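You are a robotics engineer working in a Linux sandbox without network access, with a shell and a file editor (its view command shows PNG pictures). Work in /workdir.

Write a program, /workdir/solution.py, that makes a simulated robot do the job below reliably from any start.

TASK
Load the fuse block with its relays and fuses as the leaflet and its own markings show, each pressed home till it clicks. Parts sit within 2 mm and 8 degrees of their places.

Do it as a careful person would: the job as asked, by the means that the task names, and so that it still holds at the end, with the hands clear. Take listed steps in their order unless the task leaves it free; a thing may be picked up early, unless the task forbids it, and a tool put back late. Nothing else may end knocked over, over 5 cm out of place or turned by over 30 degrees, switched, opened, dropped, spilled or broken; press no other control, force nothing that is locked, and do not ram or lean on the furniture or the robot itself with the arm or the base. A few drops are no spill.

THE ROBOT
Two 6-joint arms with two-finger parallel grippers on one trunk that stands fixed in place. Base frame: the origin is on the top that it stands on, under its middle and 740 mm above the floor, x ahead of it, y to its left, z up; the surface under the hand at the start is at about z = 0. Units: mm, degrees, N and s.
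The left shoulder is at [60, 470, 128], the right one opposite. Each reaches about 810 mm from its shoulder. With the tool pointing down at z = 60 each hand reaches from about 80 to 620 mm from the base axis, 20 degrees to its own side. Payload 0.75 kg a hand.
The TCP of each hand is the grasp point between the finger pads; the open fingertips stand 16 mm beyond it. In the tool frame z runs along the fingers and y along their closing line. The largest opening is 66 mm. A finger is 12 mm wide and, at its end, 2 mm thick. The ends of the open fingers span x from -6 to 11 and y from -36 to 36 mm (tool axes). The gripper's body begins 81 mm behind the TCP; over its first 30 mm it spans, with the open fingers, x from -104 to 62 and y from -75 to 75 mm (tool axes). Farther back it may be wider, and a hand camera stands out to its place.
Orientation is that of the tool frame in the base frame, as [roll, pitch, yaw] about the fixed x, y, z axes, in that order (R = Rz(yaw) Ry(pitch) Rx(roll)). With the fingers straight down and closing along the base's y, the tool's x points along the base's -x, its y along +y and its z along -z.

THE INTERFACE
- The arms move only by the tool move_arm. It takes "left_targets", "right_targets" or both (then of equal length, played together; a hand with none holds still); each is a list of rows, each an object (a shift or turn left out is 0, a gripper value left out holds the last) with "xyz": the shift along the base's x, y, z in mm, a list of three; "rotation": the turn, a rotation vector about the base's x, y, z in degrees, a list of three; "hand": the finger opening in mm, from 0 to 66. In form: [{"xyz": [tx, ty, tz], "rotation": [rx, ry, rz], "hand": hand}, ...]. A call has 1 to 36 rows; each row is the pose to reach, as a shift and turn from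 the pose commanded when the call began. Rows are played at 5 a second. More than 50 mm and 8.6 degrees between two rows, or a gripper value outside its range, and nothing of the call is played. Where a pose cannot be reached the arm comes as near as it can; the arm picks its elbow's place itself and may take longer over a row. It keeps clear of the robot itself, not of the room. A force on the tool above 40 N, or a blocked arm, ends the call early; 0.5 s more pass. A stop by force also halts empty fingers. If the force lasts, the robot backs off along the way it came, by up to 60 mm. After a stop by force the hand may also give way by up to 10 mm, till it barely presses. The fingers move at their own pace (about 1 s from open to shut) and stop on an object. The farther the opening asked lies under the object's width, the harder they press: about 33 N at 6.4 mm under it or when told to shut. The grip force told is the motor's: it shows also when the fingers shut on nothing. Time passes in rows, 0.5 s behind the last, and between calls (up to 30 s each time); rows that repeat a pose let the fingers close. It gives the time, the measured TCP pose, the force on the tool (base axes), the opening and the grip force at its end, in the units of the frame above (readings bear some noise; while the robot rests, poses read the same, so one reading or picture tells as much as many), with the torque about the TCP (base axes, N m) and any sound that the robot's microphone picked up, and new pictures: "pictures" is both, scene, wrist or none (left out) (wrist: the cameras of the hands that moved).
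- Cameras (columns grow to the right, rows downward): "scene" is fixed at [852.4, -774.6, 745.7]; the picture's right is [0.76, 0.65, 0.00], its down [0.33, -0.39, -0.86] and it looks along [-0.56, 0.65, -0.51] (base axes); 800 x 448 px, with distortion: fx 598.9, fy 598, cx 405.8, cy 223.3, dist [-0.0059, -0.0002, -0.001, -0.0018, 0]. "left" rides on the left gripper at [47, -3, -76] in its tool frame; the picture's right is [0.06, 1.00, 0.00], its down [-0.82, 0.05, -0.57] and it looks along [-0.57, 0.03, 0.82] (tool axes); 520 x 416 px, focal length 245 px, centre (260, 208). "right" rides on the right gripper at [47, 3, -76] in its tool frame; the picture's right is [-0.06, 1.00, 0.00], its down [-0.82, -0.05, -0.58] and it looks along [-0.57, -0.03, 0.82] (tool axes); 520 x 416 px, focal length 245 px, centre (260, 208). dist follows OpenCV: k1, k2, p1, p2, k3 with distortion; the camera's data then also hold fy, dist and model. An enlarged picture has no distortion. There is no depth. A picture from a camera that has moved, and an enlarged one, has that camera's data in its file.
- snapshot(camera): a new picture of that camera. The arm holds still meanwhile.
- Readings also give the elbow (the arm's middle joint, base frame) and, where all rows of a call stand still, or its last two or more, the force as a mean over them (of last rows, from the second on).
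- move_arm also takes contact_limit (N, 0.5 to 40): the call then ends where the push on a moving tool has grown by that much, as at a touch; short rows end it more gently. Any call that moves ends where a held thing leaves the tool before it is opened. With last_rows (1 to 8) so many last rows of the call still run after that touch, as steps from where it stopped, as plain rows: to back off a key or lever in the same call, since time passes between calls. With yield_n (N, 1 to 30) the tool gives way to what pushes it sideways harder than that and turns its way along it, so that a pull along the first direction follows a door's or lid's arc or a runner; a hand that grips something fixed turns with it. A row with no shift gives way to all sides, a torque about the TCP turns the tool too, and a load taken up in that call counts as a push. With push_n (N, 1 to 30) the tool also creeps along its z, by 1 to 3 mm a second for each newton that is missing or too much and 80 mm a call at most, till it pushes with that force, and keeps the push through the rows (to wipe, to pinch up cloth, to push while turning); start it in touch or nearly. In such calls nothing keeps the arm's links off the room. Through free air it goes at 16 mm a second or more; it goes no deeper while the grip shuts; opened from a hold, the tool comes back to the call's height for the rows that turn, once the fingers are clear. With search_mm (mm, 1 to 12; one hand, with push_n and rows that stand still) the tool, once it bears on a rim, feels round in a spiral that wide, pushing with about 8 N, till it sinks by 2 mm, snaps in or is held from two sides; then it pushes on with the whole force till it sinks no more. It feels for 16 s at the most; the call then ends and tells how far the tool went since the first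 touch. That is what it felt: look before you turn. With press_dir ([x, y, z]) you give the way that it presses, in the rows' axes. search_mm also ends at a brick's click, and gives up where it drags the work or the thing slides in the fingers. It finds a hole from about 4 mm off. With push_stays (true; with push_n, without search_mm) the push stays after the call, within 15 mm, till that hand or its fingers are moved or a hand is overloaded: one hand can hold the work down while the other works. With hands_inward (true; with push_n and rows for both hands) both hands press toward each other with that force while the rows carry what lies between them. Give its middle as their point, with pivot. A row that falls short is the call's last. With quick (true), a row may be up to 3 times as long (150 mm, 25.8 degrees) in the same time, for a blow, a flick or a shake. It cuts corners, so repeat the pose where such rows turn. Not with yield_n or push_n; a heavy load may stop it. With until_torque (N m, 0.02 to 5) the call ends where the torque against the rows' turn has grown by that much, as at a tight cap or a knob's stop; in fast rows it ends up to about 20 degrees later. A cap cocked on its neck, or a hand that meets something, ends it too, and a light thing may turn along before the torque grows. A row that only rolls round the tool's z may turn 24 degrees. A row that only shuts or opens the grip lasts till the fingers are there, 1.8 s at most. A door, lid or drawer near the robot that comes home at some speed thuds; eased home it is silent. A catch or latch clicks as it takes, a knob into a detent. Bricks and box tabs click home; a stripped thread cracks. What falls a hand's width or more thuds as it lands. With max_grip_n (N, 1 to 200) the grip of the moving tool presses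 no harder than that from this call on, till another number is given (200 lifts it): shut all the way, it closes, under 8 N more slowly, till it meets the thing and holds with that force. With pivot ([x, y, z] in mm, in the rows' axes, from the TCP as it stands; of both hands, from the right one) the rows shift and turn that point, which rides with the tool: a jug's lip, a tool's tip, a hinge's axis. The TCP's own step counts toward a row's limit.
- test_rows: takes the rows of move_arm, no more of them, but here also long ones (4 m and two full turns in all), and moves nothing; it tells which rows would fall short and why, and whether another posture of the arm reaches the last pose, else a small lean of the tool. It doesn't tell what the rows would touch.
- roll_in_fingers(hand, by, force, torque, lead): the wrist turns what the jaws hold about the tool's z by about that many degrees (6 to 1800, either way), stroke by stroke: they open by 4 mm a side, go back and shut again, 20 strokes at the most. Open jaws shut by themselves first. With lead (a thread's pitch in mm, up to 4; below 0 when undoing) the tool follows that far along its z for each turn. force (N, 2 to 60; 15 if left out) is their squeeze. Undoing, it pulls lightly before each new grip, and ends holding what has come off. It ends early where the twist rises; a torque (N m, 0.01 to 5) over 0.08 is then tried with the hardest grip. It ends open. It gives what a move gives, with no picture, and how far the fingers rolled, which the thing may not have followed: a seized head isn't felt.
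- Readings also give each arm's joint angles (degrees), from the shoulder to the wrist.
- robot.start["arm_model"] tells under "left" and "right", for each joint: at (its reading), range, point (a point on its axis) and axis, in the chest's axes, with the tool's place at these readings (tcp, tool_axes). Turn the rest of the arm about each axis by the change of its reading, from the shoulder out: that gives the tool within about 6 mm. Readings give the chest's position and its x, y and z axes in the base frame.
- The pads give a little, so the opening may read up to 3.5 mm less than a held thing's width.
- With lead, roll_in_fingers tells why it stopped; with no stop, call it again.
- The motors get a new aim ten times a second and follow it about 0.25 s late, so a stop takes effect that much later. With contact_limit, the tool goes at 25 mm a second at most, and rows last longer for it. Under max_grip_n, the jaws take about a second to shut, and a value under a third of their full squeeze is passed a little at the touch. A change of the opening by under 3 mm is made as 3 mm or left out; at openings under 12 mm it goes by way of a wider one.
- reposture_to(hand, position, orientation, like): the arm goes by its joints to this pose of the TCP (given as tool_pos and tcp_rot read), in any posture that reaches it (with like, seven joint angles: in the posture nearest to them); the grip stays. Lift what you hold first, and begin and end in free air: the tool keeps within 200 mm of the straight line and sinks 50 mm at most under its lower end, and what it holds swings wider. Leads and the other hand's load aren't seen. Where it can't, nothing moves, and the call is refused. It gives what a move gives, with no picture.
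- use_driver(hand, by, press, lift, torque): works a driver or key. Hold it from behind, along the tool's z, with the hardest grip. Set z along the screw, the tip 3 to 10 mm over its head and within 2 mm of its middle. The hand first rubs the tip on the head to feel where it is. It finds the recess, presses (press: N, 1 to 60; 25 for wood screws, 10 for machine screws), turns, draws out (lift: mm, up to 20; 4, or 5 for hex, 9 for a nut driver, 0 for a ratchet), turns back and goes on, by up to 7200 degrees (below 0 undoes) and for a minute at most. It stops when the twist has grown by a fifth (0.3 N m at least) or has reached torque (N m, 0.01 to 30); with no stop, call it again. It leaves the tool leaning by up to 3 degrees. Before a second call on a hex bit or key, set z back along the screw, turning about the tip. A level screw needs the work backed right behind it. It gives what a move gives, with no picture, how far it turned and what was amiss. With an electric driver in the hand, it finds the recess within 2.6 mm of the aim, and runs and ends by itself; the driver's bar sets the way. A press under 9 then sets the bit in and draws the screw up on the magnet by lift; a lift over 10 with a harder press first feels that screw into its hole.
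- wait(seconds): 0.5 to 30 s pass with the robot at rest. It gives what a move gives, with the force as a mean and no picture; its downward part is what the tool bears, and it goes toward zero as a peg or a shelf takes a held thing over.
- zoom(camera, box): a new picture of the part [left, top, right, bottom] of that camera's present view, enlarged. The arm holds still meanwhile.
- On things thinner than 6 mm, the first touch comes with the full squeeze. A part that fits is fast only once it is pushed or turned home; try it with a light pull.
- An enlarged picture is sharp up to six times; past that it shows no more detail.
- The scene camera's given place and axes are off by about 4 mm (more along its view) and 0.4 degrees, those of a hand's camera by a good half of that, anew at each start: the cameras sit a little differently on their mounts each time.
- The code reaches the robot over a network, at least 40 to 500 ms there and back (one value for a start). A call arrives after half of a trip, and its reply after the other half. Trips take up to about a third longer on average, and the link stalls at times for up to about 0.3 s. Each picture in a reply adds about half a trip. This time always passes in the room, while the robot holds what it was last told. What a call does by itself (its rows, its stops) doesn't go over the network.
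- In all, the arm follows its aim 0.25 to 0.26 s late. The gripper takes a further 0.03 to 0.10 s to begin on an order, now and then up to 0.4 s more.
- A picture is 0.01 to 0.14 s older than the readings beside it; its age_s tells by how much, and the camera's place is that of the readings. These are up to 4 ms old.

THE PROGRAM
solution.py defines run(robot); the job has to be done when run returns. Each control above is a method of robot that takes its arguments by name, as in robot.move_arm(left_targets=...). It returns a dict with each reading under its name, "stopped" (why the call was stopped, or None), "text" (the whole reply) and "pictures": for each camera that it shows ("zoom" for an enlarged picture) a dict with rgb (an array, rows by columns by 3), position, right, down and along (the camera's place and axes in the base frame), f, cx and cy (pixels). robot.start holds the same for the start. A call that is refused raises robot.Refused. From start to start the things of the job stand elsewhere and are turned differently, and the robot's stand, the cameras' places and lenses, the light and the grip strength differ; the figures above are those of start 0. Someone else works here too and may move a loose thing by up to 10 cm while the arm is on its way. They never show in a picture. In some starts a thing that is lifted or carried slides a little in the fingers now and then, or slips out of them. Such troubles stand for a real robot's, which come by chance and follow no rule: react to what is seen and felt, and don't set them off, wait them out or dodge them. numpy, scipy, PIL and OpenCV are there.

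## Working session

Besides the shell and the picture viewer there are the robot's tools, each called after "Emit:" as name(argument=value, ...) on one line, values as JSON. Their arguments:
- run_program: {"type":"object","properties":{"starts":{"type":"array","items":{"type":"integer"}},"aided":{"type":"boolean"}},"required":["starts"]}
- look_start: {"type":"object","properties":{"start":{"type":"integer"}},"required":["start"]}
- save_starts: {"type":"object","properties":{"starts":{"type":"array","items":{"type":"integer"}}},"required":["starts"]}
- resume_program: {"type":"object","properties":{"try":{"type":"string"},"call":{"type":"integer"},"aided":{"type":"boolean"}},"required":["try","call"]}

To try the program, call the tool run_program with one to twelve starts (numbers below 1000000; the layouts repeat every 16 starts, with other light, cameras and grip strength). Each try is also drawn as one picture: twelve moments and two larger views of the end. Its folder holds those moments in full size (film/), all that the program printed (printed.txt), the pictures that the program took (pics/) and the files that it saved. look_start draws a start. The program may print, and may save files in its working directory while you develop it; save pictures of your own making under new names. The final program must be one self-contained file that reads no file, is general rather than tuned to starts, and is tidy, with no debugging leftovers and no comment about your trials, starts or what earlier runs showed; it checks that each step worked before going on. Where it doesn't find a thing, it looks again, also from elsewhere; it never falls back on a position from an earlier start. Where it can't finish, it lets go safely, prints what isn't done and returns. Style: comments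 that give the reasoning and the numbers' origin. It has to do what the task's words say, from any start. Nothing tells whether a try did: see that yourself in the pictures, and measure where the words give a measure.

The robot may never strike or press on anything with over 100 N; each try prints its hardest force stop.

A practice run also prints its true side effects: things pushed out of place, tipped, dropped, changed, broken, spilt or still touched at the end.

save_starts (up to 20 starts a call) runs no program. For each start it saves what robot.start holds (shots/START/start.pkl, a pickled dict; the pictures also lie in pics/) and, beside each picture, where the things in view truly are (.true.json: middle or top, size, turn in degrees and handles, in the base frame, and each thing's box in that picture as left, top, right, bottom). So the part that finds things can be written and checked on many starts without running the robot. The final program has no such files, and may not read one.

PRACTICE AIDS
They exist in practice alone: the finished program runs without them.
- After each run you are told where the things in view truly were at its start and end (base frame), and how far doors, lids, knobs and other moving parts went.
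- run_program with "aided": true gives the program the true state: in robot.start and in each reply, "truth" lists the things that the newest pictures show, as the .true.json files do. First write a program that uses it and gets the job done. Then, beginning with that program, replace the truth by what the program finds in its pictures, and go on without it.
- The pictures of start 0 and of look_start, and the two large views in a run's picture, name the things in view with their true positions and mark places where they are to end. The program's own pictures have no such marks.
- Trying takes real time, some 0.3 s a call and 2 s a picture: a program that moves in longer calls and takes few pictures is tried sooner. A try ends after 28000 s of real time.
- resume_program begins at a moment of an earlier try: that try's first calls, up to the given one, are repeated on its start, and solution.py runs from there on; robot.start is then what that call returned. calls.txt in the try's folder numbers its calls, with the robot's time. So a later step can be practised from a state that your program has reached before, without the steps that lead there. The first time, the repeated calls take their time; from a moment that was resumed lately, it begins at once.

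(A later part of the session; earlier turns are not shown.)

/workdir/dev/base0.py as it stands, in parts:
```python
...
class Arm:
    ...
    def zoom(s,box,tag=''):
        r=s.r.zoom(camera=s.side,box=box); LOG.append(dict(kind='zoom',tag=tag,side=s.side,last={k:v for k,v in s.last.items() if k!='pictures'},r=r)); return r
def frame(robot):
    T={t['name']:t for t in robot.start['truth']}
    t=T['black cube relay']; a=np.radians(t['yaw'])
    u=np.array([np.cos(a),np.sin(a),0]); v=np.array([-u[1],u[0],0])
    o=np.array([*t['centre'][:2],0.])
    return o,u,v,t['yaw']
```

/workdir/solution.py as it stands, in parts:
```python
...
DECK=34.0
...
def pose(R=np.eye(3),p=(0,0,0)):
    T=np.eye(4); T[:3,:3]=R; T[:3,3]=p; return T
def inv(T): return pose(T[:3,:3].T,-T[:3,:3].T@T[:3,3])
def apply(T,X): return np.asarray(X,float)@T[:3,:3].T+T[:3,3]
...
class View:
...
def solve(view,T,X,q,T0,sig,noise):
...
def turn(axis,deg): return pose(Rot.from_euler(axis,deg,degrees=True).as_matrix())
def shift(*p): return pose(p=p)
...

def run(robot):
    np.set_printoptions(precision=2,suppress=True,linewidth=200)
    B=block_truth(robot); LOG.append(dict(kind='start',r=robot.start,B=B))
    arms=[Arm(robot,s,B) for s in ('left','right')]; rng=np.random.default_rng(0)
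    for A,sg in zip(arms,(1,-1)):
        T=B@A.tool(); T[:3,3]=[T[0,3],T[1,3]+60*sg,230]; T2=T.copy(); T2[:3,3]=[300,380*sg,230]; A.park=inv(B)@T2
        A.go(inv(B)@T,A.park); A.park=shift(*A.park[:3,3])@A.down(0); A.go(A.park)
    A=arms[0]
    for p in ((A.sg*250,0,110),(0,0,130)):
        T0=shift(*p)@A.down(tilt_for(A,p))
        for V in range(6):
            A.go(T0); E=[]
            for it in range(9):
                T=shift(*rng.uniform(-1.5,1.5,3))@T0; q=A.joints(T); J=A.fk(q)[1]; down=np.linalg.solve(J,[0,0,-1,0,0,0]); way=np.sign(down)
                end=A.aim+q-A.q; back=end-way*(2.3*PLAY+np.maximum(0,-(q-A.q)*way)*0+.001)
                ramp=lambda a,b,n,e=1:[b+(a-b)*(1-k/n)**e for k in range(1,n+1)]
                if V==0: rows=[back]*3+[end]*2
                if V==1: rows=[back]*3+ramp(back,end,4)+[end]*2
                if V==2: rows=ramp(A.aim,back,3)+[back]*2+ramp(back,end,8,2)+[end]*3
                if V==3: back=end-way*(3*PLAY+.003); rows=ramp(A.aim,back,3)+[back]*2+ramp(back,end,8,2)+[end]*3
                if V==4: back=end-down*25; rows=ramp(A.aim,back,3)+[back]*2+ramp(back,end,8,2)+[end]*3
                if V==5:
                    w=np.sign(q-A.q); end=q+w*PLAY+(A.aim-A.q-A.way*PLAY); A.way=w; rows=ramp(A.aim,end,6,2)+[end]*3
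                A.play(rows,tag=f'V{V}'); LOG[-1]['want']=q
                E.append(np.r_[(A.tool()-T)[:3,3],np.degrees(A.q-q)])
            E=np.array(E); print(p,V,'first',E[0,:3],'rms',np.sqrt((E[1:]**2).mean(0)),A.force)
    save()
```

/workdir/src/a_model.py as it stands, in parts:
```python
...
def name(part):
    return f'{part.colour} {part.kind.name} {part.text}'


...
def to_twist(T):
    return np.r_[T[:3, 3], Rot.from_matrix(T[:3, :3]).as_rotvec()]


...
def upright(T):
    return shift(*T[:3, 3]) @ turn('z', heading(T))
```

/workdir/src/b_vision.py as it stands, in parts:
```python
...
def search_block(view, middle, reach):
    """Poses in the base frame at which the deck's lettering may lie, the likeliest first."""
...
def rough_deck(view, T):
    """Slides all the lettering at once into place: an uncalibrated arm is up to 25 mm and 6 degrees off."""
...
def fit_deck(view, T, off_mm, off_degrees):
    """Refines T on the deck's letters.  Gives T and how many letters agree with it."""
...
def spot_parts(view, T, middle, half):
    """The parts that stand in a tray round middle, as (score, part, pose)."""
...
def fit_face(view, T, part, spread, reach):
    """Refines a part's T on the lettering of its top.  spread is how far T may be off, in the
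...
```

```bash
cd /workdir && cat > src/c_arm.py <<'E'
# ---------------------------------------------------------------------- the arms

JOINTS = [0, 1, 3, 4, 5, 6]  # the third of the seven readings is no joint
TIP = 16  # the fingertips stand so far beyond the TCP
STRETCH = 594  # wrist to shoulder: 606 is a straight elbow, where nothing can be steered
# Friction leaves each joint a dead band round its aim, of about this half width.  A joint stops at
# the same edge of it each time if it always arrives in the same sense; these are the senses of a descent.
PLAY = np.radians([.15, 1.3, .5, .15, .3, .12])
SENSE = np.array([1, 1, 1, 1, -1, 1])
BACK_OFF = np.radians([.6, 4.0, 2.4, .6, 1.2, .6])  # over twice the widest dead band


class Arm:
    """One arm, steered by its true pose, which it learns from its pictures of the block."""

    def __init__(self, robot, side):
        self.robot, self.side = robot, side
        start = robot.start
        model = start['arm_model'][side]
        chest = pose(Rot.from_matrix(np.array(start['chest axes']).T).as_matrix(), start['chest position'])
        self.zero = np.radians(model['at'])[JOINTS]
        self.limits = np.radians(model['range'])[JOINTS]
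        self.points = apply(chest, np.array(model['point'])[JOINTS])
        self.axes = np.array(model['axis'])[JOINTS] @ chest[:3, :3].T
        self.axes /= np.linalg.norm(self.axes, axis=1)[:, None]
        self.home = chest @ pose(Rot.from_matrix(np.array(model['tool_axes']).T).as_matrix(), model['tcp'])
        self.wrist = apply(inv(self.home), self.points[4])
        self.block = np.eye(4)  # the block's pose in the base frame, once it is found
        self.sightings, self.weights = [], None
        self.read(start)
        self.aim = self.q.copy()
        self.mount = inv(self.forward(self.q)[0]) @ View(start['pictures'][side]).given

    def forward(self, q):
        """The tool's pose at these joint angles, and its Jacobian."""
        T, points, axes = inv(self.block), [], []
        for point, axis, angle in zip(self.points, self.axes, q - self.zero):
            points.append(apply(T, point))
            axes.append(T[:3, :3] @ axis)
            R = cv2.Rodrigues(axis * angle)[0]
            T = T @ pose(R, point - R @ point)
        T = T @ self.home
        return T, np.vstack([np.cross(axes, T[:3, 3] - np.array(points)).T, np.transpose(axes)])

    def inverse(self, goal, q):
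        q, weight = np.array(q, float), np.array([1, 1, 1, 200, 200, 200])  # the hand is 200 long
        for _ in range(60):
            T, J = self.forward(q)
            miss = np.r_[goal[:3, 3] - T[:3, 3], to_twist(goal @ inv(T))[3:]] * weight
            if abs(miss).max() < 1e-3:
                break
            J = J * weight[:, None]
            step = np.linalg.solve(J.T @ J + np.eye(6), J.T @ miss)
            q = np.clip(q + step * min(1, .3 / (abs(step).max() + 1e-12)), *self.limits.T)
        return q

    def read(self, reply):
        key = self.side + '_'
        T = pose(Rot.from_euler('xyz', reply[key + 'tcp_rot'], degrees=True).as_matrix(), reply[key + 'tool_pos'])
        self.q = self.inverse(inv(self.block) @ T, np.radians(reply[key + 'joint angles'])[JOINTS])
        self.gap = reply[key + 'finger_gap']
        self.force = self.block[:3, :3].T @ reply[key + 'ft_force']
        self.clicked = any(line.startswith('heard') and ('snap' in line or 'click' in line)
                           for line in reply['text'].split('\n'))

    # The true joint angles differ from those read by fixed offsets (1 degree near the shoulder, up
    # to 5 in the wrist), by a part that changes with the posture, and by the 10 mm or so that the
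    # scene camera misplaced the block.  A Gaussian process over the sightings holds all three.

    def shift_effect(self, q):
        return np.linalg.solve(self.forward(q)[1], np.diag([8, 8, 2, 0, 0, 0])[:, :3])

    @staticmethod
    def covariance(qa, effect_a, qb, effect_b):
        near = np.exp(-((qa[:, None] - qb) ** 2).sum(2) / (2 * .45 ** 2))
        fixed = np.diag(np.radians([1, 1, 1.3, 2.5, 2, 3]) ** 2)
        return np.kron(1 + .1 * near, fixed) + effect_a @ effect_b.T

    def learn(self, camera):
        """Takes in where the camera truly is now.  The newest sighting is matched exactly."""
        offset = self.inverse(camera @ inv(self.mount), self.q) - self.q
        self.sightings = self.sightings[-39:] + [(self.q, self.shift_effect(self.q), offset)]
        qs, effects, offsets = map(np.array, zip(*self.sightings))
        effects = effects.reshape(-1, 3)
        noise = np.full(offsets.size, np.radians(.3) ** 2)
        noise[-6:] = 1e-9
        self.weights = qs, effects, np.linalg.solve(self.covariance(qs, effects, qs, effects) + np.diag(noise), offsets.ravel())

    def offset(self, q):
        if self.weights is None:
            return np.zeros(6)
        qs, effects, weights = self.weights
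        return self.covariance(q[None], self.shift_effect(q), qs, effects) @ weights

    def tool(self):
        return self.forward(self.q + self.offset(self.q))[0]

    def camera(self):
        return self.tool() @ self.mount

    def joints(self, T, near):
        """The readings at which the tool truly has the pose T."""
        true = q = self.inverse(T, near)
        for _ in range(3):
            q = true - self.offset(q)
        return q

    def shoulder(self):
        return apply(inv(self.block), self.points[1])

    def stretch(self, T):
        return np.linalg.norm(apply(T, self.wrist) - self.shoulder())

    def within_reach(self, T):
        """T, drawn level toward the shoulder as far as the arm's length asks."""
        way = apply(T, self.wrist) - self.shoulder()
        level = np.hypot(*way[:2])
        over = max(0, level - np.sqrt(max(STRETCH ** 2 - way[2] ** 2, 0)))
        return shift(*(-way[:2] * over / level), 0) @ T

    def down(self, tilt):
        """Fingers down and closing along v, the camera on the shoulder's side; the tilt leans
        the hand toward the shoulder, which lengthens the reach."""
        return turn('z', 0 if self.shoulder()[0] > 0 else 180) @ turn('x', 180) @ turn('y', -tilt)

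    def play(self, aims, hand=None, **options):
        """Sends joint aims as rows, split so as to stay under the limits of 50 mm, 8.6 degrees and 36 rows."""
        path = [self.block @ self.forward(self.aim)[0]]
        for q in aims:
            last, T = path[-1], self.block @ self.forward(q)[0]
            step = np.r_[T[:3, 3] - last[:3, 3], to_twist(T @ inv(last))[3:]]
            n = int(max(np.linalg.norm(step[:3]) / 35, np.linalg.norm(step[3:]) / .12)) + 1
            path += [pose(cv2.Rodrigues(step[3:] * i / n)[0] @ last[:3, :3], last[:3, 3] + step[:3] * i / n)
                     for i in range(1, n + 1)]
        self.aim, self.halted = np.array(aims[-1]), None
        for first in range(0, len(path) - 1, 36):
            origin = path[first]
            rows = [{'xyz': (T[:3, 3] - origin[:3, 3]).tolist(),
                     'rotation': np.degrees(to_twist(T @ inv(origin))[3:]).tolist()} for T in path[first + 1:first + 37]]
            if hand is not None:
                rows[0]['hand'] = float(hand)
            reply = self.robot.move_arm(**{self.side + '_targets': rows}, **options)
            self.read(reply)
            remark(self, reply)  #D
            if reply['stopped'] or 'push_n' in options or 'out of reach' in reply['text']:
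                # The robot has then put its aim where the tool is.
                self.aim, self.halted = self.q.copy(), reply['stopped']
                break

    def move(self, *poses, **options):
        """Passes through the poses and ends within about 10 mm of the last."""
        aims, q = [], self.q
        for T in poses:
            goal = self.joints(self.within_reach(T), q)
            lead = PLAY * np.clip((goal - q) / .004, -1, 1)  # takes up the dead bands first, so that the path is straight
            aims += [q + lead, goal + lead]
            q = goal
        self.play(aims + aims[-1:] * 2, **options)

    def settle(self, T, **options):
        """Comes to a pose nearby slowly and from above, each joint in its usual sense: good to about 1 mm."""
        goal = self.joints(T, self.q)
        end = goal + SENSE * PLAY
        onward = (goal - self.q) * SENSE > BACK_OFF - 2 * PLAY
        back = np.where(onward, self.q + SENSE * PLAY, end - SENSE * BACK_OFF)
        ease = [end + (back - end) * (1 - i / 7) ** 1.7 for i in range(1, 8)]
        self.play([(self.aim + back) / 2, back, back, back] + ease + [end, end], **options)
        if not self.halted:
            self.aim = self.q + SENSE * PLAY

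    def fingers(self, opening):
        self.play([self.aim] * 3, hand=opening)

    def push(self, newtons, rows=1, **options):
        self.play([self.aim] * rows, push_n=newtons, press_dir=[0, 0, -1], **options)

    def look(self, point=None, radius=None):
        """A picture from the hand's camera; with a point, enlarged round it."""
        if point is None:
            return View(self.robot.snapshot(camera=self.side)['pictures'][self.side])
        box = View(self.robot.start['pictures'][self.side]).box(inv(self.camera()), point, radius)
        return View(self.robot.zoom(camera=self.side, box=box)['pictures']['zoom'])


E
cat > src/d_job.py <<'E'
# ----------------------------------------------------------------------- the job

CLEAR = 92  # blades and fingertips travel at this height: 18 over the seated relays, for the arm sags by 10
TRAY_TOP = 18.5
GOOD_FACE = .8  # the right word explains over 0.85 of the contrast


class Trouble(Exception):
    """A step did not work out; the text says which."""


def grip_pose(arm, kind, tilt):
    """The tool's pose in the frame of a part that it holds: as deep as the tray allows,
    the fingers crossing the part's axis half way down the grip."""
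    lean = np.radians(tilt)
    depth = kind.stored - TRAY_TOP - 4.5 - 6 * np.sin(lean)  # a tilted fingertip's corner hangs lower
    return shift(0, 0, -depth / 2) @ arm.down(tilt) @ shift(0, 0, depth / 2 / np.cos(lean) - TIP)


def at_height(T, z):
    return shift(0, 0, z - T[2, 3]) @ T


class Job:
    def __init__(self, robot):
        self.robot = robot
        self.arms = [Arm(robot, 'left'), Arm(robot, 'right')]
        self.working = None  # the one arm that is out over the bench
        self.stock = []  # (part, pose) of the parts that are still to be taken
        self.done = set()

    # ---- getting about

    def park(self, arm):
        """Beside its own shoulder and above all that stands on the bench, 200 mm at the most."""
        side = np.sign(arm.points[1][1])
        here = arm.tool()
        rest = inv(arm.block) @ shift(260, 370 * side, 260)
        arm.move(at_height(here, 260), pose(here[:3, :3], rest[:3, 3]))

    def use(self, arm):
        """Only one arm works at a time, so that they cannot meet."""
        if self.working not in (None, arm):
            self.park(self.working)
        self.working = arm
        if arm.weights is None:
            self.calibrate(arm)

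    def travel(self, arm, T, hanging=TIP, **options):
        """Goes to T over everything; hanging is how far the load or the fingertips reach under the TCP."""
        here, height = arm.tool(), CLEAR + hanging
        if here[2, 3] < height - 12:
            arm.move(at_height(here, height))
            here = arm.tool()
        arm.move(at_height(here, max(here[2, 3], height)), at_height(T, max(T[2, 3], height)), **options)

    def viewpoint(self, arm, point, distance, least_tilt=0):
        """A pose from which the point shows in the picture's upper third, which the fingers leave free."""
        sight = arm.mount[:3, :3] @ [0, -.45, .89] * distance + arm.mount[:3, 3]
        for tilt in range(least_tilt, 50, 5):
            T = shift(*point) @ arm.down(tilt) @ shift(*-sight)
            if arm.stretch(T) < STRETCH - 10:
                break
        return T

    # ---- finding things

    def find_block(self):
        """The block's pose in the base frame, from the scene camera or else from the hands'."""
        scene = View(self.robot.start['pictures']['scene'])
        middle = (250, 0)  # of the bench that both arms reach

        def enlarged(point, radius):
            box = scene.box(inv(scene.given), point, radius)
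            return View(self.robot.zoom(camera='scene', box=box)['pictures']['zoom'])

        def confirmed(view, guess):
            T, letters = fit_deck(view, rough_deck(view, inv(view.given) @ guess), 10, 1)
            log('confirm', letters)  #D
            return at_height(upright(view.given @ T), 0) if letters >= 12 else None

        for guess in search_block(enlarged((*middle, DECK), 260), middle, 280):
            block = confirmed(enlarged(apply(guess, DECK_MIDDLE), 130), guess)
            if block is not None:
                return block
        for arm in self.arms:
            side = np.sign(arm.points[1][1])
            for x, y in ((250, 200), (170, 100), (300, 100)):
                arm.move(shift(x, y * side, 250) @ turn('z', 90 * side) @ turn('x', 180), hand=66)
                view = arm.look()
                for guess in search_block(view, middle, 280):
                    block = confirmed(view, guess)
                    if block is not None:
                        self.park(arm)
                        return block
            self.park(arm)
        raise Trouble('the fuse block was not found')

    def see_block(self, arm, rough=False):
        """Corrects the arm's idea of its pose by a picture of the deck."""
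        view, T = arm.look(), inv(arm.camera())
        if rough:
            T, letters = fit_deck(view, rough_deck(view, T), 15, 4)
        else:
            T, letters = fit_deck(view, T, 3, .7)
        if letters < (10 if rough else 2):
            log('  no deck', letters)  #D
            return False
        old = arm.tool()  #D
        arm.learn(inv(T))
        log('  deck', letters, (arm.tool() - old)[:3, 3], np.degrees(to_twist(arm.tool() @ inv(old))[3:]))  #D
        return True

    def calibrate(self, arm):
        """Two good views of the deck, from two postures."""
        side, good = np.sign(arm.shoulder()[0]), 0
        for u, v, distance in ((50, -15, 210), (80, -15, 170), (20, -30, 200), (60, -45, 190), (90, 0, 220), (0, 0, 180)):
            self.travel(arm, self.viewpoint(arm, (side * u, v, DECK), distance), hanging=TIP + 25, hand=66)
            good += self.see_block(arm, rough=True)
            if good == 2:
                return
        raise Trouble(f'the {arm.side} camera could not read the block')

    def survey(self, arm, side):
        """Reads the parts in the tray off that end of the block.  A tray is 104 by 200 mm."""
        self.use(arm)
        middle = np.array([250 * side, -5])
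        self.travel(arm, self.viewpoint(arm, (*middle, 38), 175), hand=66)
        found = []
        for v in (-55, 55):
            view = arm.look((*(middle + [0, v]), 38), 70)
            found += spot_parts(view, inv(arm.camera()), middle + [0, v], (70, 75))
        self.stock = [(part, T) for part, T in self.stock if T[0, 3] * side < 0]
        for score, part, T in sorted(found, key=lambda f: -f[0]):
            if all(np.hypot(*(T - other)[:2, 3]) > 22 for _, other in self.stock):  # pockets are 40 apart
                self.stock.append((part, T))
                log('stock', name(part), round(score, 2), T[:3, 3])  #D

    def measure(self, arm, part, T, reach, lean=1.):
        """A standing part's pose, from a close picture of where it should be; None if it isn't there."""
        view, camera = arm.look(T[:3, 3], 16 + reach), arm.camera()
        seen, share = fit_face(view, inv(camera) @ T, part, (8, 8, 8, lean, lean, 5), reach)
        log('  part', round(share, 2), (camera @ seen)[:3, 3], np.degrees(to_twist(camera @ seen)[3:]))  #D
        keep(kind='face', part=name(part), view=view, seen=seen, camera=camera, share=share)  #D
        return camera @ seen if share > GOOD_FACE else None

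    def measure_held(self, arm, part, hold):
        """The held part's pose in the tool's frame.  The pads leave it free only to slide
        between them and to turn about their closing line."""
        view = arm.look(apply(arm.tool() @ hold, (0, 0, 0)), 24)
        pitch = np.degrees(np.arctan2(-hold[2, 0] * hold[1, 1], -hold[2, 2]))
        best = (0, None)
        for swing in (0, -15, 15, -30, 30):
            guess = pose((turn('z', 0 if hold[1, 1] < 0 else 180) @ turn('x', 180))[:3, :3], hold[:3, 3])
            guess = guess @ turn('y', np.degrees(to_twist(inv(guess) @ hold)[4]) + swing)
            seen, share = fit_face(view, inv(arm.mount) @ guess, part, (6, 3, 6, .4, 8, .4), 7)
            if share > best[0]:
                best = (share, arm.mount @ seen)
            if share > GOOD_FACE + .05:
                break
        d = to_twist(inv(hold) @ best[1]) if best[0] > 0 else np.zeros(6)  #D
        log('  held', round(best[0], 2), d[:3], np.degrees(d[3:]), 'SLID' * bool(abs(d[:3]).max() > 2.5 or abs(d[4]) > .05))  #D
        keep(kind='held', part=name(part), view=view, hold=hold, new=best[1], mount=arm.mount, share=best[0])  #D
        if best[0] < GOOD_FACE:
            raise Trouble('its top no longer shows between the fingers')
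        return best[1]

    # ---- one part

    def plan(self, socket, source):
        """The arm and the least tilt with which both the part and its socket are in reach."""
        kind = socket.part.kind
        ends = (shift(0, 0, 30) @ source, shift(socket.u, socket.v, kind.mouth + kind.size[2] + 10))
        own = lambda arm: arm.shoulder()[0] * source[0, 3] > 0
        options = [(tilt + 8 * (not own(arm)), tilt, arm) for arm in self.arms for tilt in range(0, 52, 2)
                   if all(arm.stretch(T @ grip_pose(arm, kind, tilt)) < STRETCH - 10 for T in ends)]
        if not options:
            raise Trouble('no arm reaches both it and its socket')
        _, tilt, arm = min(options, key=lambda option: option[0])
        return arm, tilt

    def holding(self, arm, kind):
        return abs(arm.gap - (kind.size[1] - 1)) < 3  # the pads give by about 1 mm

    def pick(self, arm, part, source, tilt):
        """Takes the part out of its pocket; gives its pose in the tool's frame."""
        kind, grip = part.kind, grip_pose(arm, part.kind, tilt)
        self.travel(arm, shift(0, 0, 60) @ source @ grip, hand=kind.size[1] + 15)  # 7 mm clear on each side
        arm.settle(arm.within_reach(shift(0, 0, 38) @ source @ grip))
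        for height, reach in ((24, 12), (0, 5), (0, 4), (0, 4), (None, 4)):
            seen = self.measure(arm, part, source, reach)
            if seen is None:
                raise Trouble('it is not where it was seen')
            source = upright(seen)
            miss = (arm.tool() - source @ grip)[:3, 3]
            log('  grip miss', miss)  #D
            if height is None or (abs(miss) < (1.8, 1.5, 2.2)).all():
                break
            arm.settle(shift(0, 0, height) @ source @ grip)
        hold = inv(arm.tool()) @ source
        arm.fingers(0)
        if not self.holding(arm, kind):
            raise Trouble('the fingers did not close on it')
        arm.move(shift(0, 0, 25) @ arm.tool())
        return hold

    def align(self, arm, socket, hold):
        """Brings the blades 4 mm over their slots, whose chamfers catch 1 mm to each side."""
        part = socket.part
        length = part.kind.size[2]
        entry = shift(socket.u, socket.v, part.kind.mouth + length)
        for attempt in range(8):
            if not self.holding(arm, part.kind):
                raise Trouble('it slipped out of the fingers')
            self.see_block(arm)
            hold = self.measure_held(arm, part, hold)
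            miss = apply(inv(entry) @ arm.tool() @ hold, (0, 0, -length)) + [0, 0, length]
            log('  hover', miss, np.degrees(to_twist(arm.tool() @ hold)[3:]))  #D
            if np.hypot(*miss[:2]) < .7 + .15 * attempt and miss[2] < 7:
                break
            arm.settle(shift(0, 0, 4 if miss[2] < 22 else 14) @ entry @ inv(hold))
        return hold

    def insert(self, arm, socket, hold):
        """Starts the held part in its socket and pushes; tells whether it clicked."""
        part, kind = socket.part, socket.part.kind
        over = shift(socket.u, socket.v, CLEAR + kind.size[2]) @ inv(hold)
        self.travel(arm, over, hanging=over[2, 3] - CLEAR)
        for _ in range(4):
            hold = self.align(arm, socket, hold)
            arm.push(30, search_mm=3)
            if arm.clicked:
                return True
            self.see_block(arm)
            hold = self.measure_held(arm, part, hold)
            sunk = kind.mouth + kind.size[2] - (arm.tool() @ hold)[2, 3]
            log('  no click, sunk', sunk)  #D
            if sunk > 3:
                return False
            arm.move(shift(0, 0, 15) @ arm.tool())
        raise Trouble('its blades did not find the slots')

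    def proud(self, arm, socket):
        """How far the part stands above its seat, by the camera; None if it isn't in the socket."""
        seat = shift(socket.u, socket.v, socket.part.kind.seated)
        self.see_block(arm)
        seen = self.measure(arm, socket.part, seat, 7, lean=2.)
        if seen is None or np.hypot(*(seen - seat)[:2, 3]) > 4:
            return None
        return (seen - seat)[2, 3]

    def press_top(self, arm, socket, tilt):
        """Presses a started part home with the shut fingertips, which cannot jam it sideways."""
        top = shift(socket.u, socket.v, socket.part.kind.seated) @ arm.down(tilt) @ shift(-4 * min(tilt / 10, 1), 0, -TIP)
        arm.move(shift(0, 0, 30) @ top)
        arm.fingers(0)
        for height in (18, 10):
            arm.settle(shift(0, 0, height) @ top)
            self.see_block(arm)
        arm.push(30, rows=15)
        clicked = arm.clicked
        arm.move(shift(0, 0, 22) @ arm.tool())
        arm.fingers(socket.part.kind.size[1] + 15)
        return clicked

    def load(self, socket):
        part, kind = socket.part, socket.part.kind
        index = next((i for i, (p, _) in enumerate(self.stock) if p == part), None)
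        if index is None:
            raise Trouble('it was not found')
        source = self.stock.pop(index)[1]
        arm, tilt = self.plan(socket, source)
        log('==', name(part), arm.side, tilt)  #D
        self.use(arm)
        hold = self.pick(arm, part, source, tilt)
        clicked = self.insert(arm, socket, hold)
        # The aim stays put while the fingers open: 5 N are enough to draw a fuse out again.
        arm.fingers(kind.size[1] + 15)
        arm.move(shift(0, 0, 22) @ arm.tool())
        for _ in range(3):
            proud = self.proud(arm, socket)
            log('  result', name(part), 'clicked', clicked, 'proud', proud)  #D
            if proud is None:
                raise Trouble('it does not stand in its socket')
            if clicked and proud < 1.5:
                return
            clicked = self.press_top(arm, socket, tilt) or clicked
        raise Trouble('it would not click home')

    # ---- all of it

    def run(self):
        for arm in self.arms:
            self.park(arm)
        block = self.find_block()
        keep(kind='block', block=block)  #D
        for arm in self.arms:
            arm.block = block
        for arm in sorted(self.arms, key=lambda arm: -arm.shoulder()[0]):
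            self.survey(arm, np.sign(arm.shoulder()[0]))
        for kind in STEPS:
            def order(socket):
                """One arm's sockets together, its farthest first: the camera then hangs over empty ones."""
                source = next((T for p, T in self.stock if p == socket.part), None)
                arm = self.arms[0] if source is None else self.plan(socket, source)[0]
                return arm is not self.working, socket.u * np.sign(arm.shoulder()[0])
            for socket in sorted((s for s in SOCKETS if s.part.kind == kind), key=order):
                try:
                    self.load(socket)
                    self.done.add(socket)
                except Trouble as trouble:
                    print(f'{name(socket.part)}: {trouble}')
                    debug_trouble(self)  #D
        self.park(self.working)


def run(robot):
    robot = Recorder(robot)  #D
    try:  #D
        Job(robot).run()
    finally:  #D
        robot.save()  #D
E
cat > src/z_debug.py <<'E'


import pickle, time
np.set_printoptions(precision=2, suppress=True, linewidth=200)
LOG = []; LINES = []
def log(*a):
    LINES.append(f'{Recorder.calls:4d} ' + ' '.join(str(round(float(x), 2)) if isinstance(x, (float, np.floating)) else str(x) for x in a))
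def keep(**k):
    if 'view' in k:
        v = k.pop('view'); k['pic'] = dict(jpg=cv2.imencode('.png', v.rgb)[1], f=v.f, cx=v.centre[0], cy=v.centre[1])
    k['call'] = Recorder.calls; LOG.append(k)
def remark(arm, reply):
    note = [l for l in reply['text'].split('\n') if not l.startswith(('left_', 'right_', 'chest', 't:', 'stopped')) and 'joints allow' not in l]
    if note or reply['stopped']: log('  !', (reply['stopped'] or '').replace('; the commanded pose is now the measured one', ' [reset]'), note, arm.force, arm.gap)
def debug_trouble(job):
    log('TROUBLE'); arm = job.working
    job.robot.snapshot(camera='scene'); arm.look()
    if arm.gap < 32 and arm.gap > 3: arm.fingers(arm.gap + 12)
    arm.move(at_height(arm.tool(), 140))
class Recorder:
    calls = 0
    def __init__(s, r): s.r = r; s.start = r.start; s.Refused = r.Refused; s.t0 = time.time(); LOG.append(dict(kind='start', r=r.start))
    def __getattr__(s, n):
        def call(**k):
            r = getattr(s.r, n)(**k); Recorder.calls += 1
            LOG.append(dict(kind=n, args=k, call=Recorder.calls, r={a: b for a, b in r.items() if a != 'pictures'})); return r
        return call
    def save(s):
        pickle.dump(LOG, open('log.pkl', 'wb')); open('log.txt', 'w').write('\n'.join(LINES) + '\n')
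E
cat > build.py <<'E'
import sys,glob,re
src=''.join(open(f).read() for f in sorted(glob.glob('src/[a-y]_*.py')))
if 'final' in sys.argv:
    src=''.join(l for l in src.splitlines(True) if not l.rstrip().endswith('#D'))
    src=src.replace("def run(robot):\n        Job","def run(robot):\n    Job")
else: src+=open('src/z_debug.py').read()
for extra in sys.argv[1:]:
    if extra.endswith('.py'): src+=open(extra).read()
compile(src,'solution.py','exec'); open('solution.py','w').write(src); print(len(src.splitlines()),'lines')
E
sed -i '/pitch = np.degrees(np.arctan2(-hold/d' src/d_job.py; python build.py
```

```text
896 lines
```

Emit:
run_program(starts=[4])

```text
start 4: the program ran to its end; ended at 1056 s after 561 calls; force stops 3, the hardest at 52 N; side effects: none; picture: runs/010_start4/film.png
truly, at the start (base frame, mm): black cube relay middle [205.0, 229.0, 22.0], turned -83.0 degrees; grey cube relay middle [255.0, 234.0, 22.0], turned -83.0 degrees; blue cube relay middle [211.0, 175.0, 22.0], turned -83.0 degrees; brown cube relay middle [261.0, 181.0, 22.0], turned -83.0 degrees; white micro relay middle [162.0, 169.0, 22.0], turned -83.0 degrees; green micro relay middle [106.0, 217.0, 22.0], turned -83.0 degrees; black micro relay middle [155.0, 223.0, 22.0], turned -83.0 degrees; red maxi fuse middle [277.0, -267.0, 20.0], turned -83.0 degrees; orange maxi fuse middle [317.0, -262.0, 20.0], turned -83.0 degrees; yellow maxi fuse middle [283.0, -320.0, 20.0], turned -83.0 degrees; blue maxi fuse middle [323.0, -316.0, 20.0], turned -83.0 degrees; pink cartridge fuse middle [197.0, -276.0, 24.0], turned -83.0 degrees; green cartridge fuse middle [237.0, -271.0, 24.0], turned -83.0 degrees; blue cartridge fuse middle [158.0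, -280.0, 24.0], turned -83.0 degrees; red cartridge fuse middle [243.0, -325.0, 24.0], turned -83.0 degrees; yellow cartridge fuse middle [164.0, -334.0, 24.0], turned -83.0 degrees
truly, at the end (base frame, mm): black cube relay middle [255.0, 49.0, 55.0], turned -83.0 degrees; grey cube relay middle [254.0, 234.0, 23.0], turned -83.0 degrees; blue cube relay middle [269.0, -73.0, 55.0], turned -83.0 degrees; brown cube relay middle [275.0, -136.0, 55.0], turned -84.0 degrees; white micro relay middle [204.0, 46.0, 55.0], turned -84.0 degrees; green micro relay middle [209.0, -1.0, 55.0], turned -83.0 degrees; black micro relay middle [215.0, -49.0, 55.0], turned -83.0 degrees; red maxi fuse middle [220.0, -99.0, 53.0], turned -83.0 degrees; orange maxi fuse middle [198.0, -145.0, 43.0], turned -80.0 degrees; yellow maxi fuse middle [178.0, -152.0, 53.0], turned -83.0 degrees; blue maxi fuse middle [173.0, -104.0, 53.0], turned -83.0 degrees; pink cartridge fuse middle [155.0, 49.0, 48.0], turned -83.0 degrees; green cartridge fuse middle [158.0, 25.0, 48.0], turned -83.0 degrees; blue cartridge fuse middle [161.0, 1.0, 48.0], turned -83.0 degrees; red cartridge fuse middle [163.0, -23.0, 48.0], turned -83.0 degrees; yellow cartridge fuse middle [166.0, -47.0, 48.0], turned -84.0 degrees
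brown cube relay START: it would not click home
grey cube relay PUMP: it is not where it was seen
green micro relay FOG: it would not click home
orange maxi fuse 40: its top no longer shows between the fingers
```

```bash
cd /workdir && ls && wc -l src/*.py && cat src/a_model.py
```

```text
build.py
dev
pics
runs
shots
solution.py
src
start0
tmp
  149 src/a_model.py
  213 src/b_vision.py
  184 src/c_arm.py
  321 src/d_job.py
   29 src/z_debug.py
  896 total
"""Load the fuse block: cube relays, micro relays, maxi fuses, cartridge fuses.

The arms read their pose several millimetres and degrees wrong, so all that
matters is measured in the hand's own camera: the block by the lettering on its
deck, a part by the lettering on its top.

Lengths are in mm.  Poses are 4x4 matrices in the block's frame: the origin is
on the bench under the block's middle, u runs along the lettering, v up the
lettering and z up.  A part's frame lies in the middle of its top face.
"""
from collections import namedtuple
from functools import lru_cache

import cv2
import numpy as np
from scipy.spatial.transform import Rotation as Rot

# ------------------------------------------------------------------ the product
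# The sizes in this section were measured on the block and its parts.

# size: along u, v and z, blades included.  stored, seated: the height of the
# top in a tray and when home.  mouth: the height of the socket's opening.
Kind = namedtuple('Kind', 'name size stored seated mouth')
CUBE = Kind('cube relay', (28, 28, 37), 40.2, 73.3, 46)
MICRO = Kind('micro relay', (23, 15.5, 37), 40.2, 73.3, 46)
MAXI = Kind('maxi fuse', (29, 9, 33), 36.1, 69.3, 46)
CARTRIDGE = Kind('cartridge fuse', (14, 12, 27), 37.1, 61.3, 42)
STEPS = (CUBE, MICRO, MAXI, CARTRIDGE)  # the leaflet's steps 2 to 5

# ink: 1 for light lettering, -1 for dark.  scale: the lettering's size along u
# and v against the same word on the deck.  lift: how far up v it is centred.
Part = namedtuple('Part', 'kind text colour ink scale lift')
PARTS = (
    Part(CUBE, 'FAN', 'black', 1, (1.060, 1.060), 3.7),
    Part(CUBE, 'PUMP', 'grey', -1, (.825, .825), 3.7),
    Part(CUBE, 'MAIN', 'blue', 1, (.830, .830), 3.7),
    Part(CUBE, 'START', 'brown', 1, (.830, .830), 3.7),
    Part(MICRO, 'HORN', 'white', -1, (.670, .670), .7),
    Part(MICRO, 'FOG', 'green', 1, (.790, .790), .7),
    Part(MICRO, 'WIPE', 'black', 1, (.660, .660), .7),
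    Part(MAXI, '20', 'yellow', -1, (.830, .830), .7),
    Part(MAXI, '40', 'orange', -1, (.830, .830), .7),
    Part(MAXI, '50', 'red', 1, (.830, .830), .7),
    Part(MAXI, '60', 'blue', 1, (.830, .830), .7),
    Part(CARTRIDGE, '20', 'blue', 1, (.960, .960), .7),
    Part(CARTRIDGE, '30', 'pink', -1, (.960, .960), .7),
    Part(CARTRIDGE, '40', 'green', 1, (.960, .960), .7),
    Part(CARTRIDGE, '50', 'red', 1, (.960, .960), .7),
    Part(CARTRIDGE, '60', 'yellow', -1, (.960, .960), .7),
)

# Each socket takes the part that bears the word printed beside it on the deck.
Socket = namedtuple('Socket', 'part u v label_v')
DECK = 34.0
SOCKETS = tuple(
    Socket(next(p for p in PARTS if (p.kind, p.text) == (kind, text)), first + pitch * i, v, label_v)
    for kind, words, first, pitch, v, label_v in (
        (CUBE, 'FAN PUMP MAIN START', -93, 62, 50, 27.1),
        (MICRO, 'HORN FOG WIPE', -96, 48, -1, -17.65),
        (MAXI, '50 40', 50, 48, -1, -14.4),
        (MAXI, '60 20', 50, 48, -49, -62.4),
        (CARTRIDGE, '30 40 20 50 60 30', -104, 24, -49, -63.87))
    for i, text in enumerate(words.split()))
LABELS = tuple((s.part.text, s.u, s.label_v) for s in SOCKETS)

# The typeface as strokes (points x,y; capitals are 20 high, strokes 4 wide).
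GLYPHS = {
    'A': '1.5,1.5 9,19 16.5,1.5; 5,6.5 13,6.5',
    'E': '14,18 2.5,18 2,2 15,2; 2,10 13.5,10',
    'F': '2,1.5 2,18 12.5,18; 2,9 12.5,9',
    'G': '16.5,15.5 13,18 8,18 3.5,16 2,10.5 3.5,4 7.5,1.5 13,2 17.5,3.5 17.5,9 12,9',
    'H': '2.5,1.5 2.5,18; 14.5,1.5 14.5,18; 1.5,10 15.5,10',
    'I': '2,1.5 2,18',
    'M': '1.5,1.5 3,18.5 10,2 17,18.5 18.5,1.5',
    'N': '2,1.5 2.5,18.5 15,1 15,18',
    'O': '8.5,18 4,16 2,10 4,3.5 9.5,1.5 16,3.5 18,10 16,16 11,18 8.5,18',
    'P': '2,1.5 2,18 10.5,18 14,16 14,11.5 11,9 1.5,8.5',
    'R': '2,1.5 2,18 11,18 14.5,16 15,12 11.5,9 2,9; 10,9 15,1.5',
    'S': '14.5,16 11,18 6,18 3,16 3.5,11.5 15,8 15.5,4 13,1.5 6,0.5 2,3.5',
    'T': '2,18 15,18; 8.5,18 8.5,1.5',
    'U': '2,18 2,5 4.5,2.5 9,1.5 13,2.5 15,5.5 15,18',
    'W': '2.5,18 7.5,1 13.5,18.5 19.5,1 24.5,18',
    '0': '5,18 3,16 2,8.5 3.5,3 7,1.5 10.5,3 12,9 11,16 9,18 5,18',
    '2': '2.5,16 5.5,18 9.5,18 11.5,15.5 11,12 3,4.5 1.5,2 12.5,2',
    '3': '2,16 6,18.5 11,17 11.5,13 6.5,10 12,7.5 11.5,2.5 5,1.5 1.5,4.5',
    '4': '11.5,1.5 11,18.5 1.5,6 14.5,5.5',
    '5': '11,18 3,18 2.5,10 8.5,11.5 12.5,9 11.5,3 6,1.5 2,4',
    '6': '11,17 6.5,18.5 3.5,16.5 2,10 3.5,3 8,1.5 12,3.5 12,9.5 8.5,11.5 2.5,10',
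}
# A word on the deck: its height, and where each letter begins, from its middle.
WORDS = {
    'FAN': (7.40, (-9.99, -4.27, 3.62)),
    'PUMP': (6.58, (-12.92, -6.77, .01, 7.79)),
    'MAIN': (7.43, (-12.94, -4.35, 3.51, 6.33)),
    'START': (5.70, (-13.34, -7.97, -3.20, 2.91, 8.42)),
    'HORN': (6.72, (-13.15, -6.77, .75, 7.26)),
    'FOG': (7.50, (-10.67, -4.70, 3.45)),
    'WIPE': (7.54, (-13.71, -2.89, -.06, 6.87)),
    '40': (7.48, (-6.02, .15)),
    **{text: (7.48, (-5.62, .15)) for text in ('20', '30', '50', '60')},
}


def name(part):
    return f'{part.colour} {part.kind.name} {part.text}'


# ------------------------------------------------------------------------ poses

def pose(rotation=np.eye(3), position=(0, 0, 0)):
    T = np.eye(4)
    T[:3, :3], T[:3, 3] = rotation, position
    return T


def shift(*position):
    return pose(position=position)


def turn(axis, degrees):
    return pose(Rot.from_euler(axis, degrees, degrees=True).as_matrix())


def inv(T):
    return pose(T[:3, :3].T, -T[:3, :3].T @ T[:3, 3])


def apply(T, points):
    return np.asarray(points, float) @ T[:3, :3].T + T[:3, 3]


def from_twist(x):
    """The pose for a shift x[:3] and a rotation vector x[3:] (radians)."""
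    return pose(cv2.Rodrigues(np.array(x[3:], float))[0], x[:3])


def to_twist(T):
    return np.r_[T[:3, 3], Rot.from_matrix(T[:3, :3]).as_rotvec()]


def heading(T):
    """The turn of a pose's first axis about the vertical, in degrees."""
    return np.degrees(np.arctan2(T[1, 0], T[0, 0]))


def upright(T):
    return shift(*T[:3, 3]) @ turn('z', heading(T))
```

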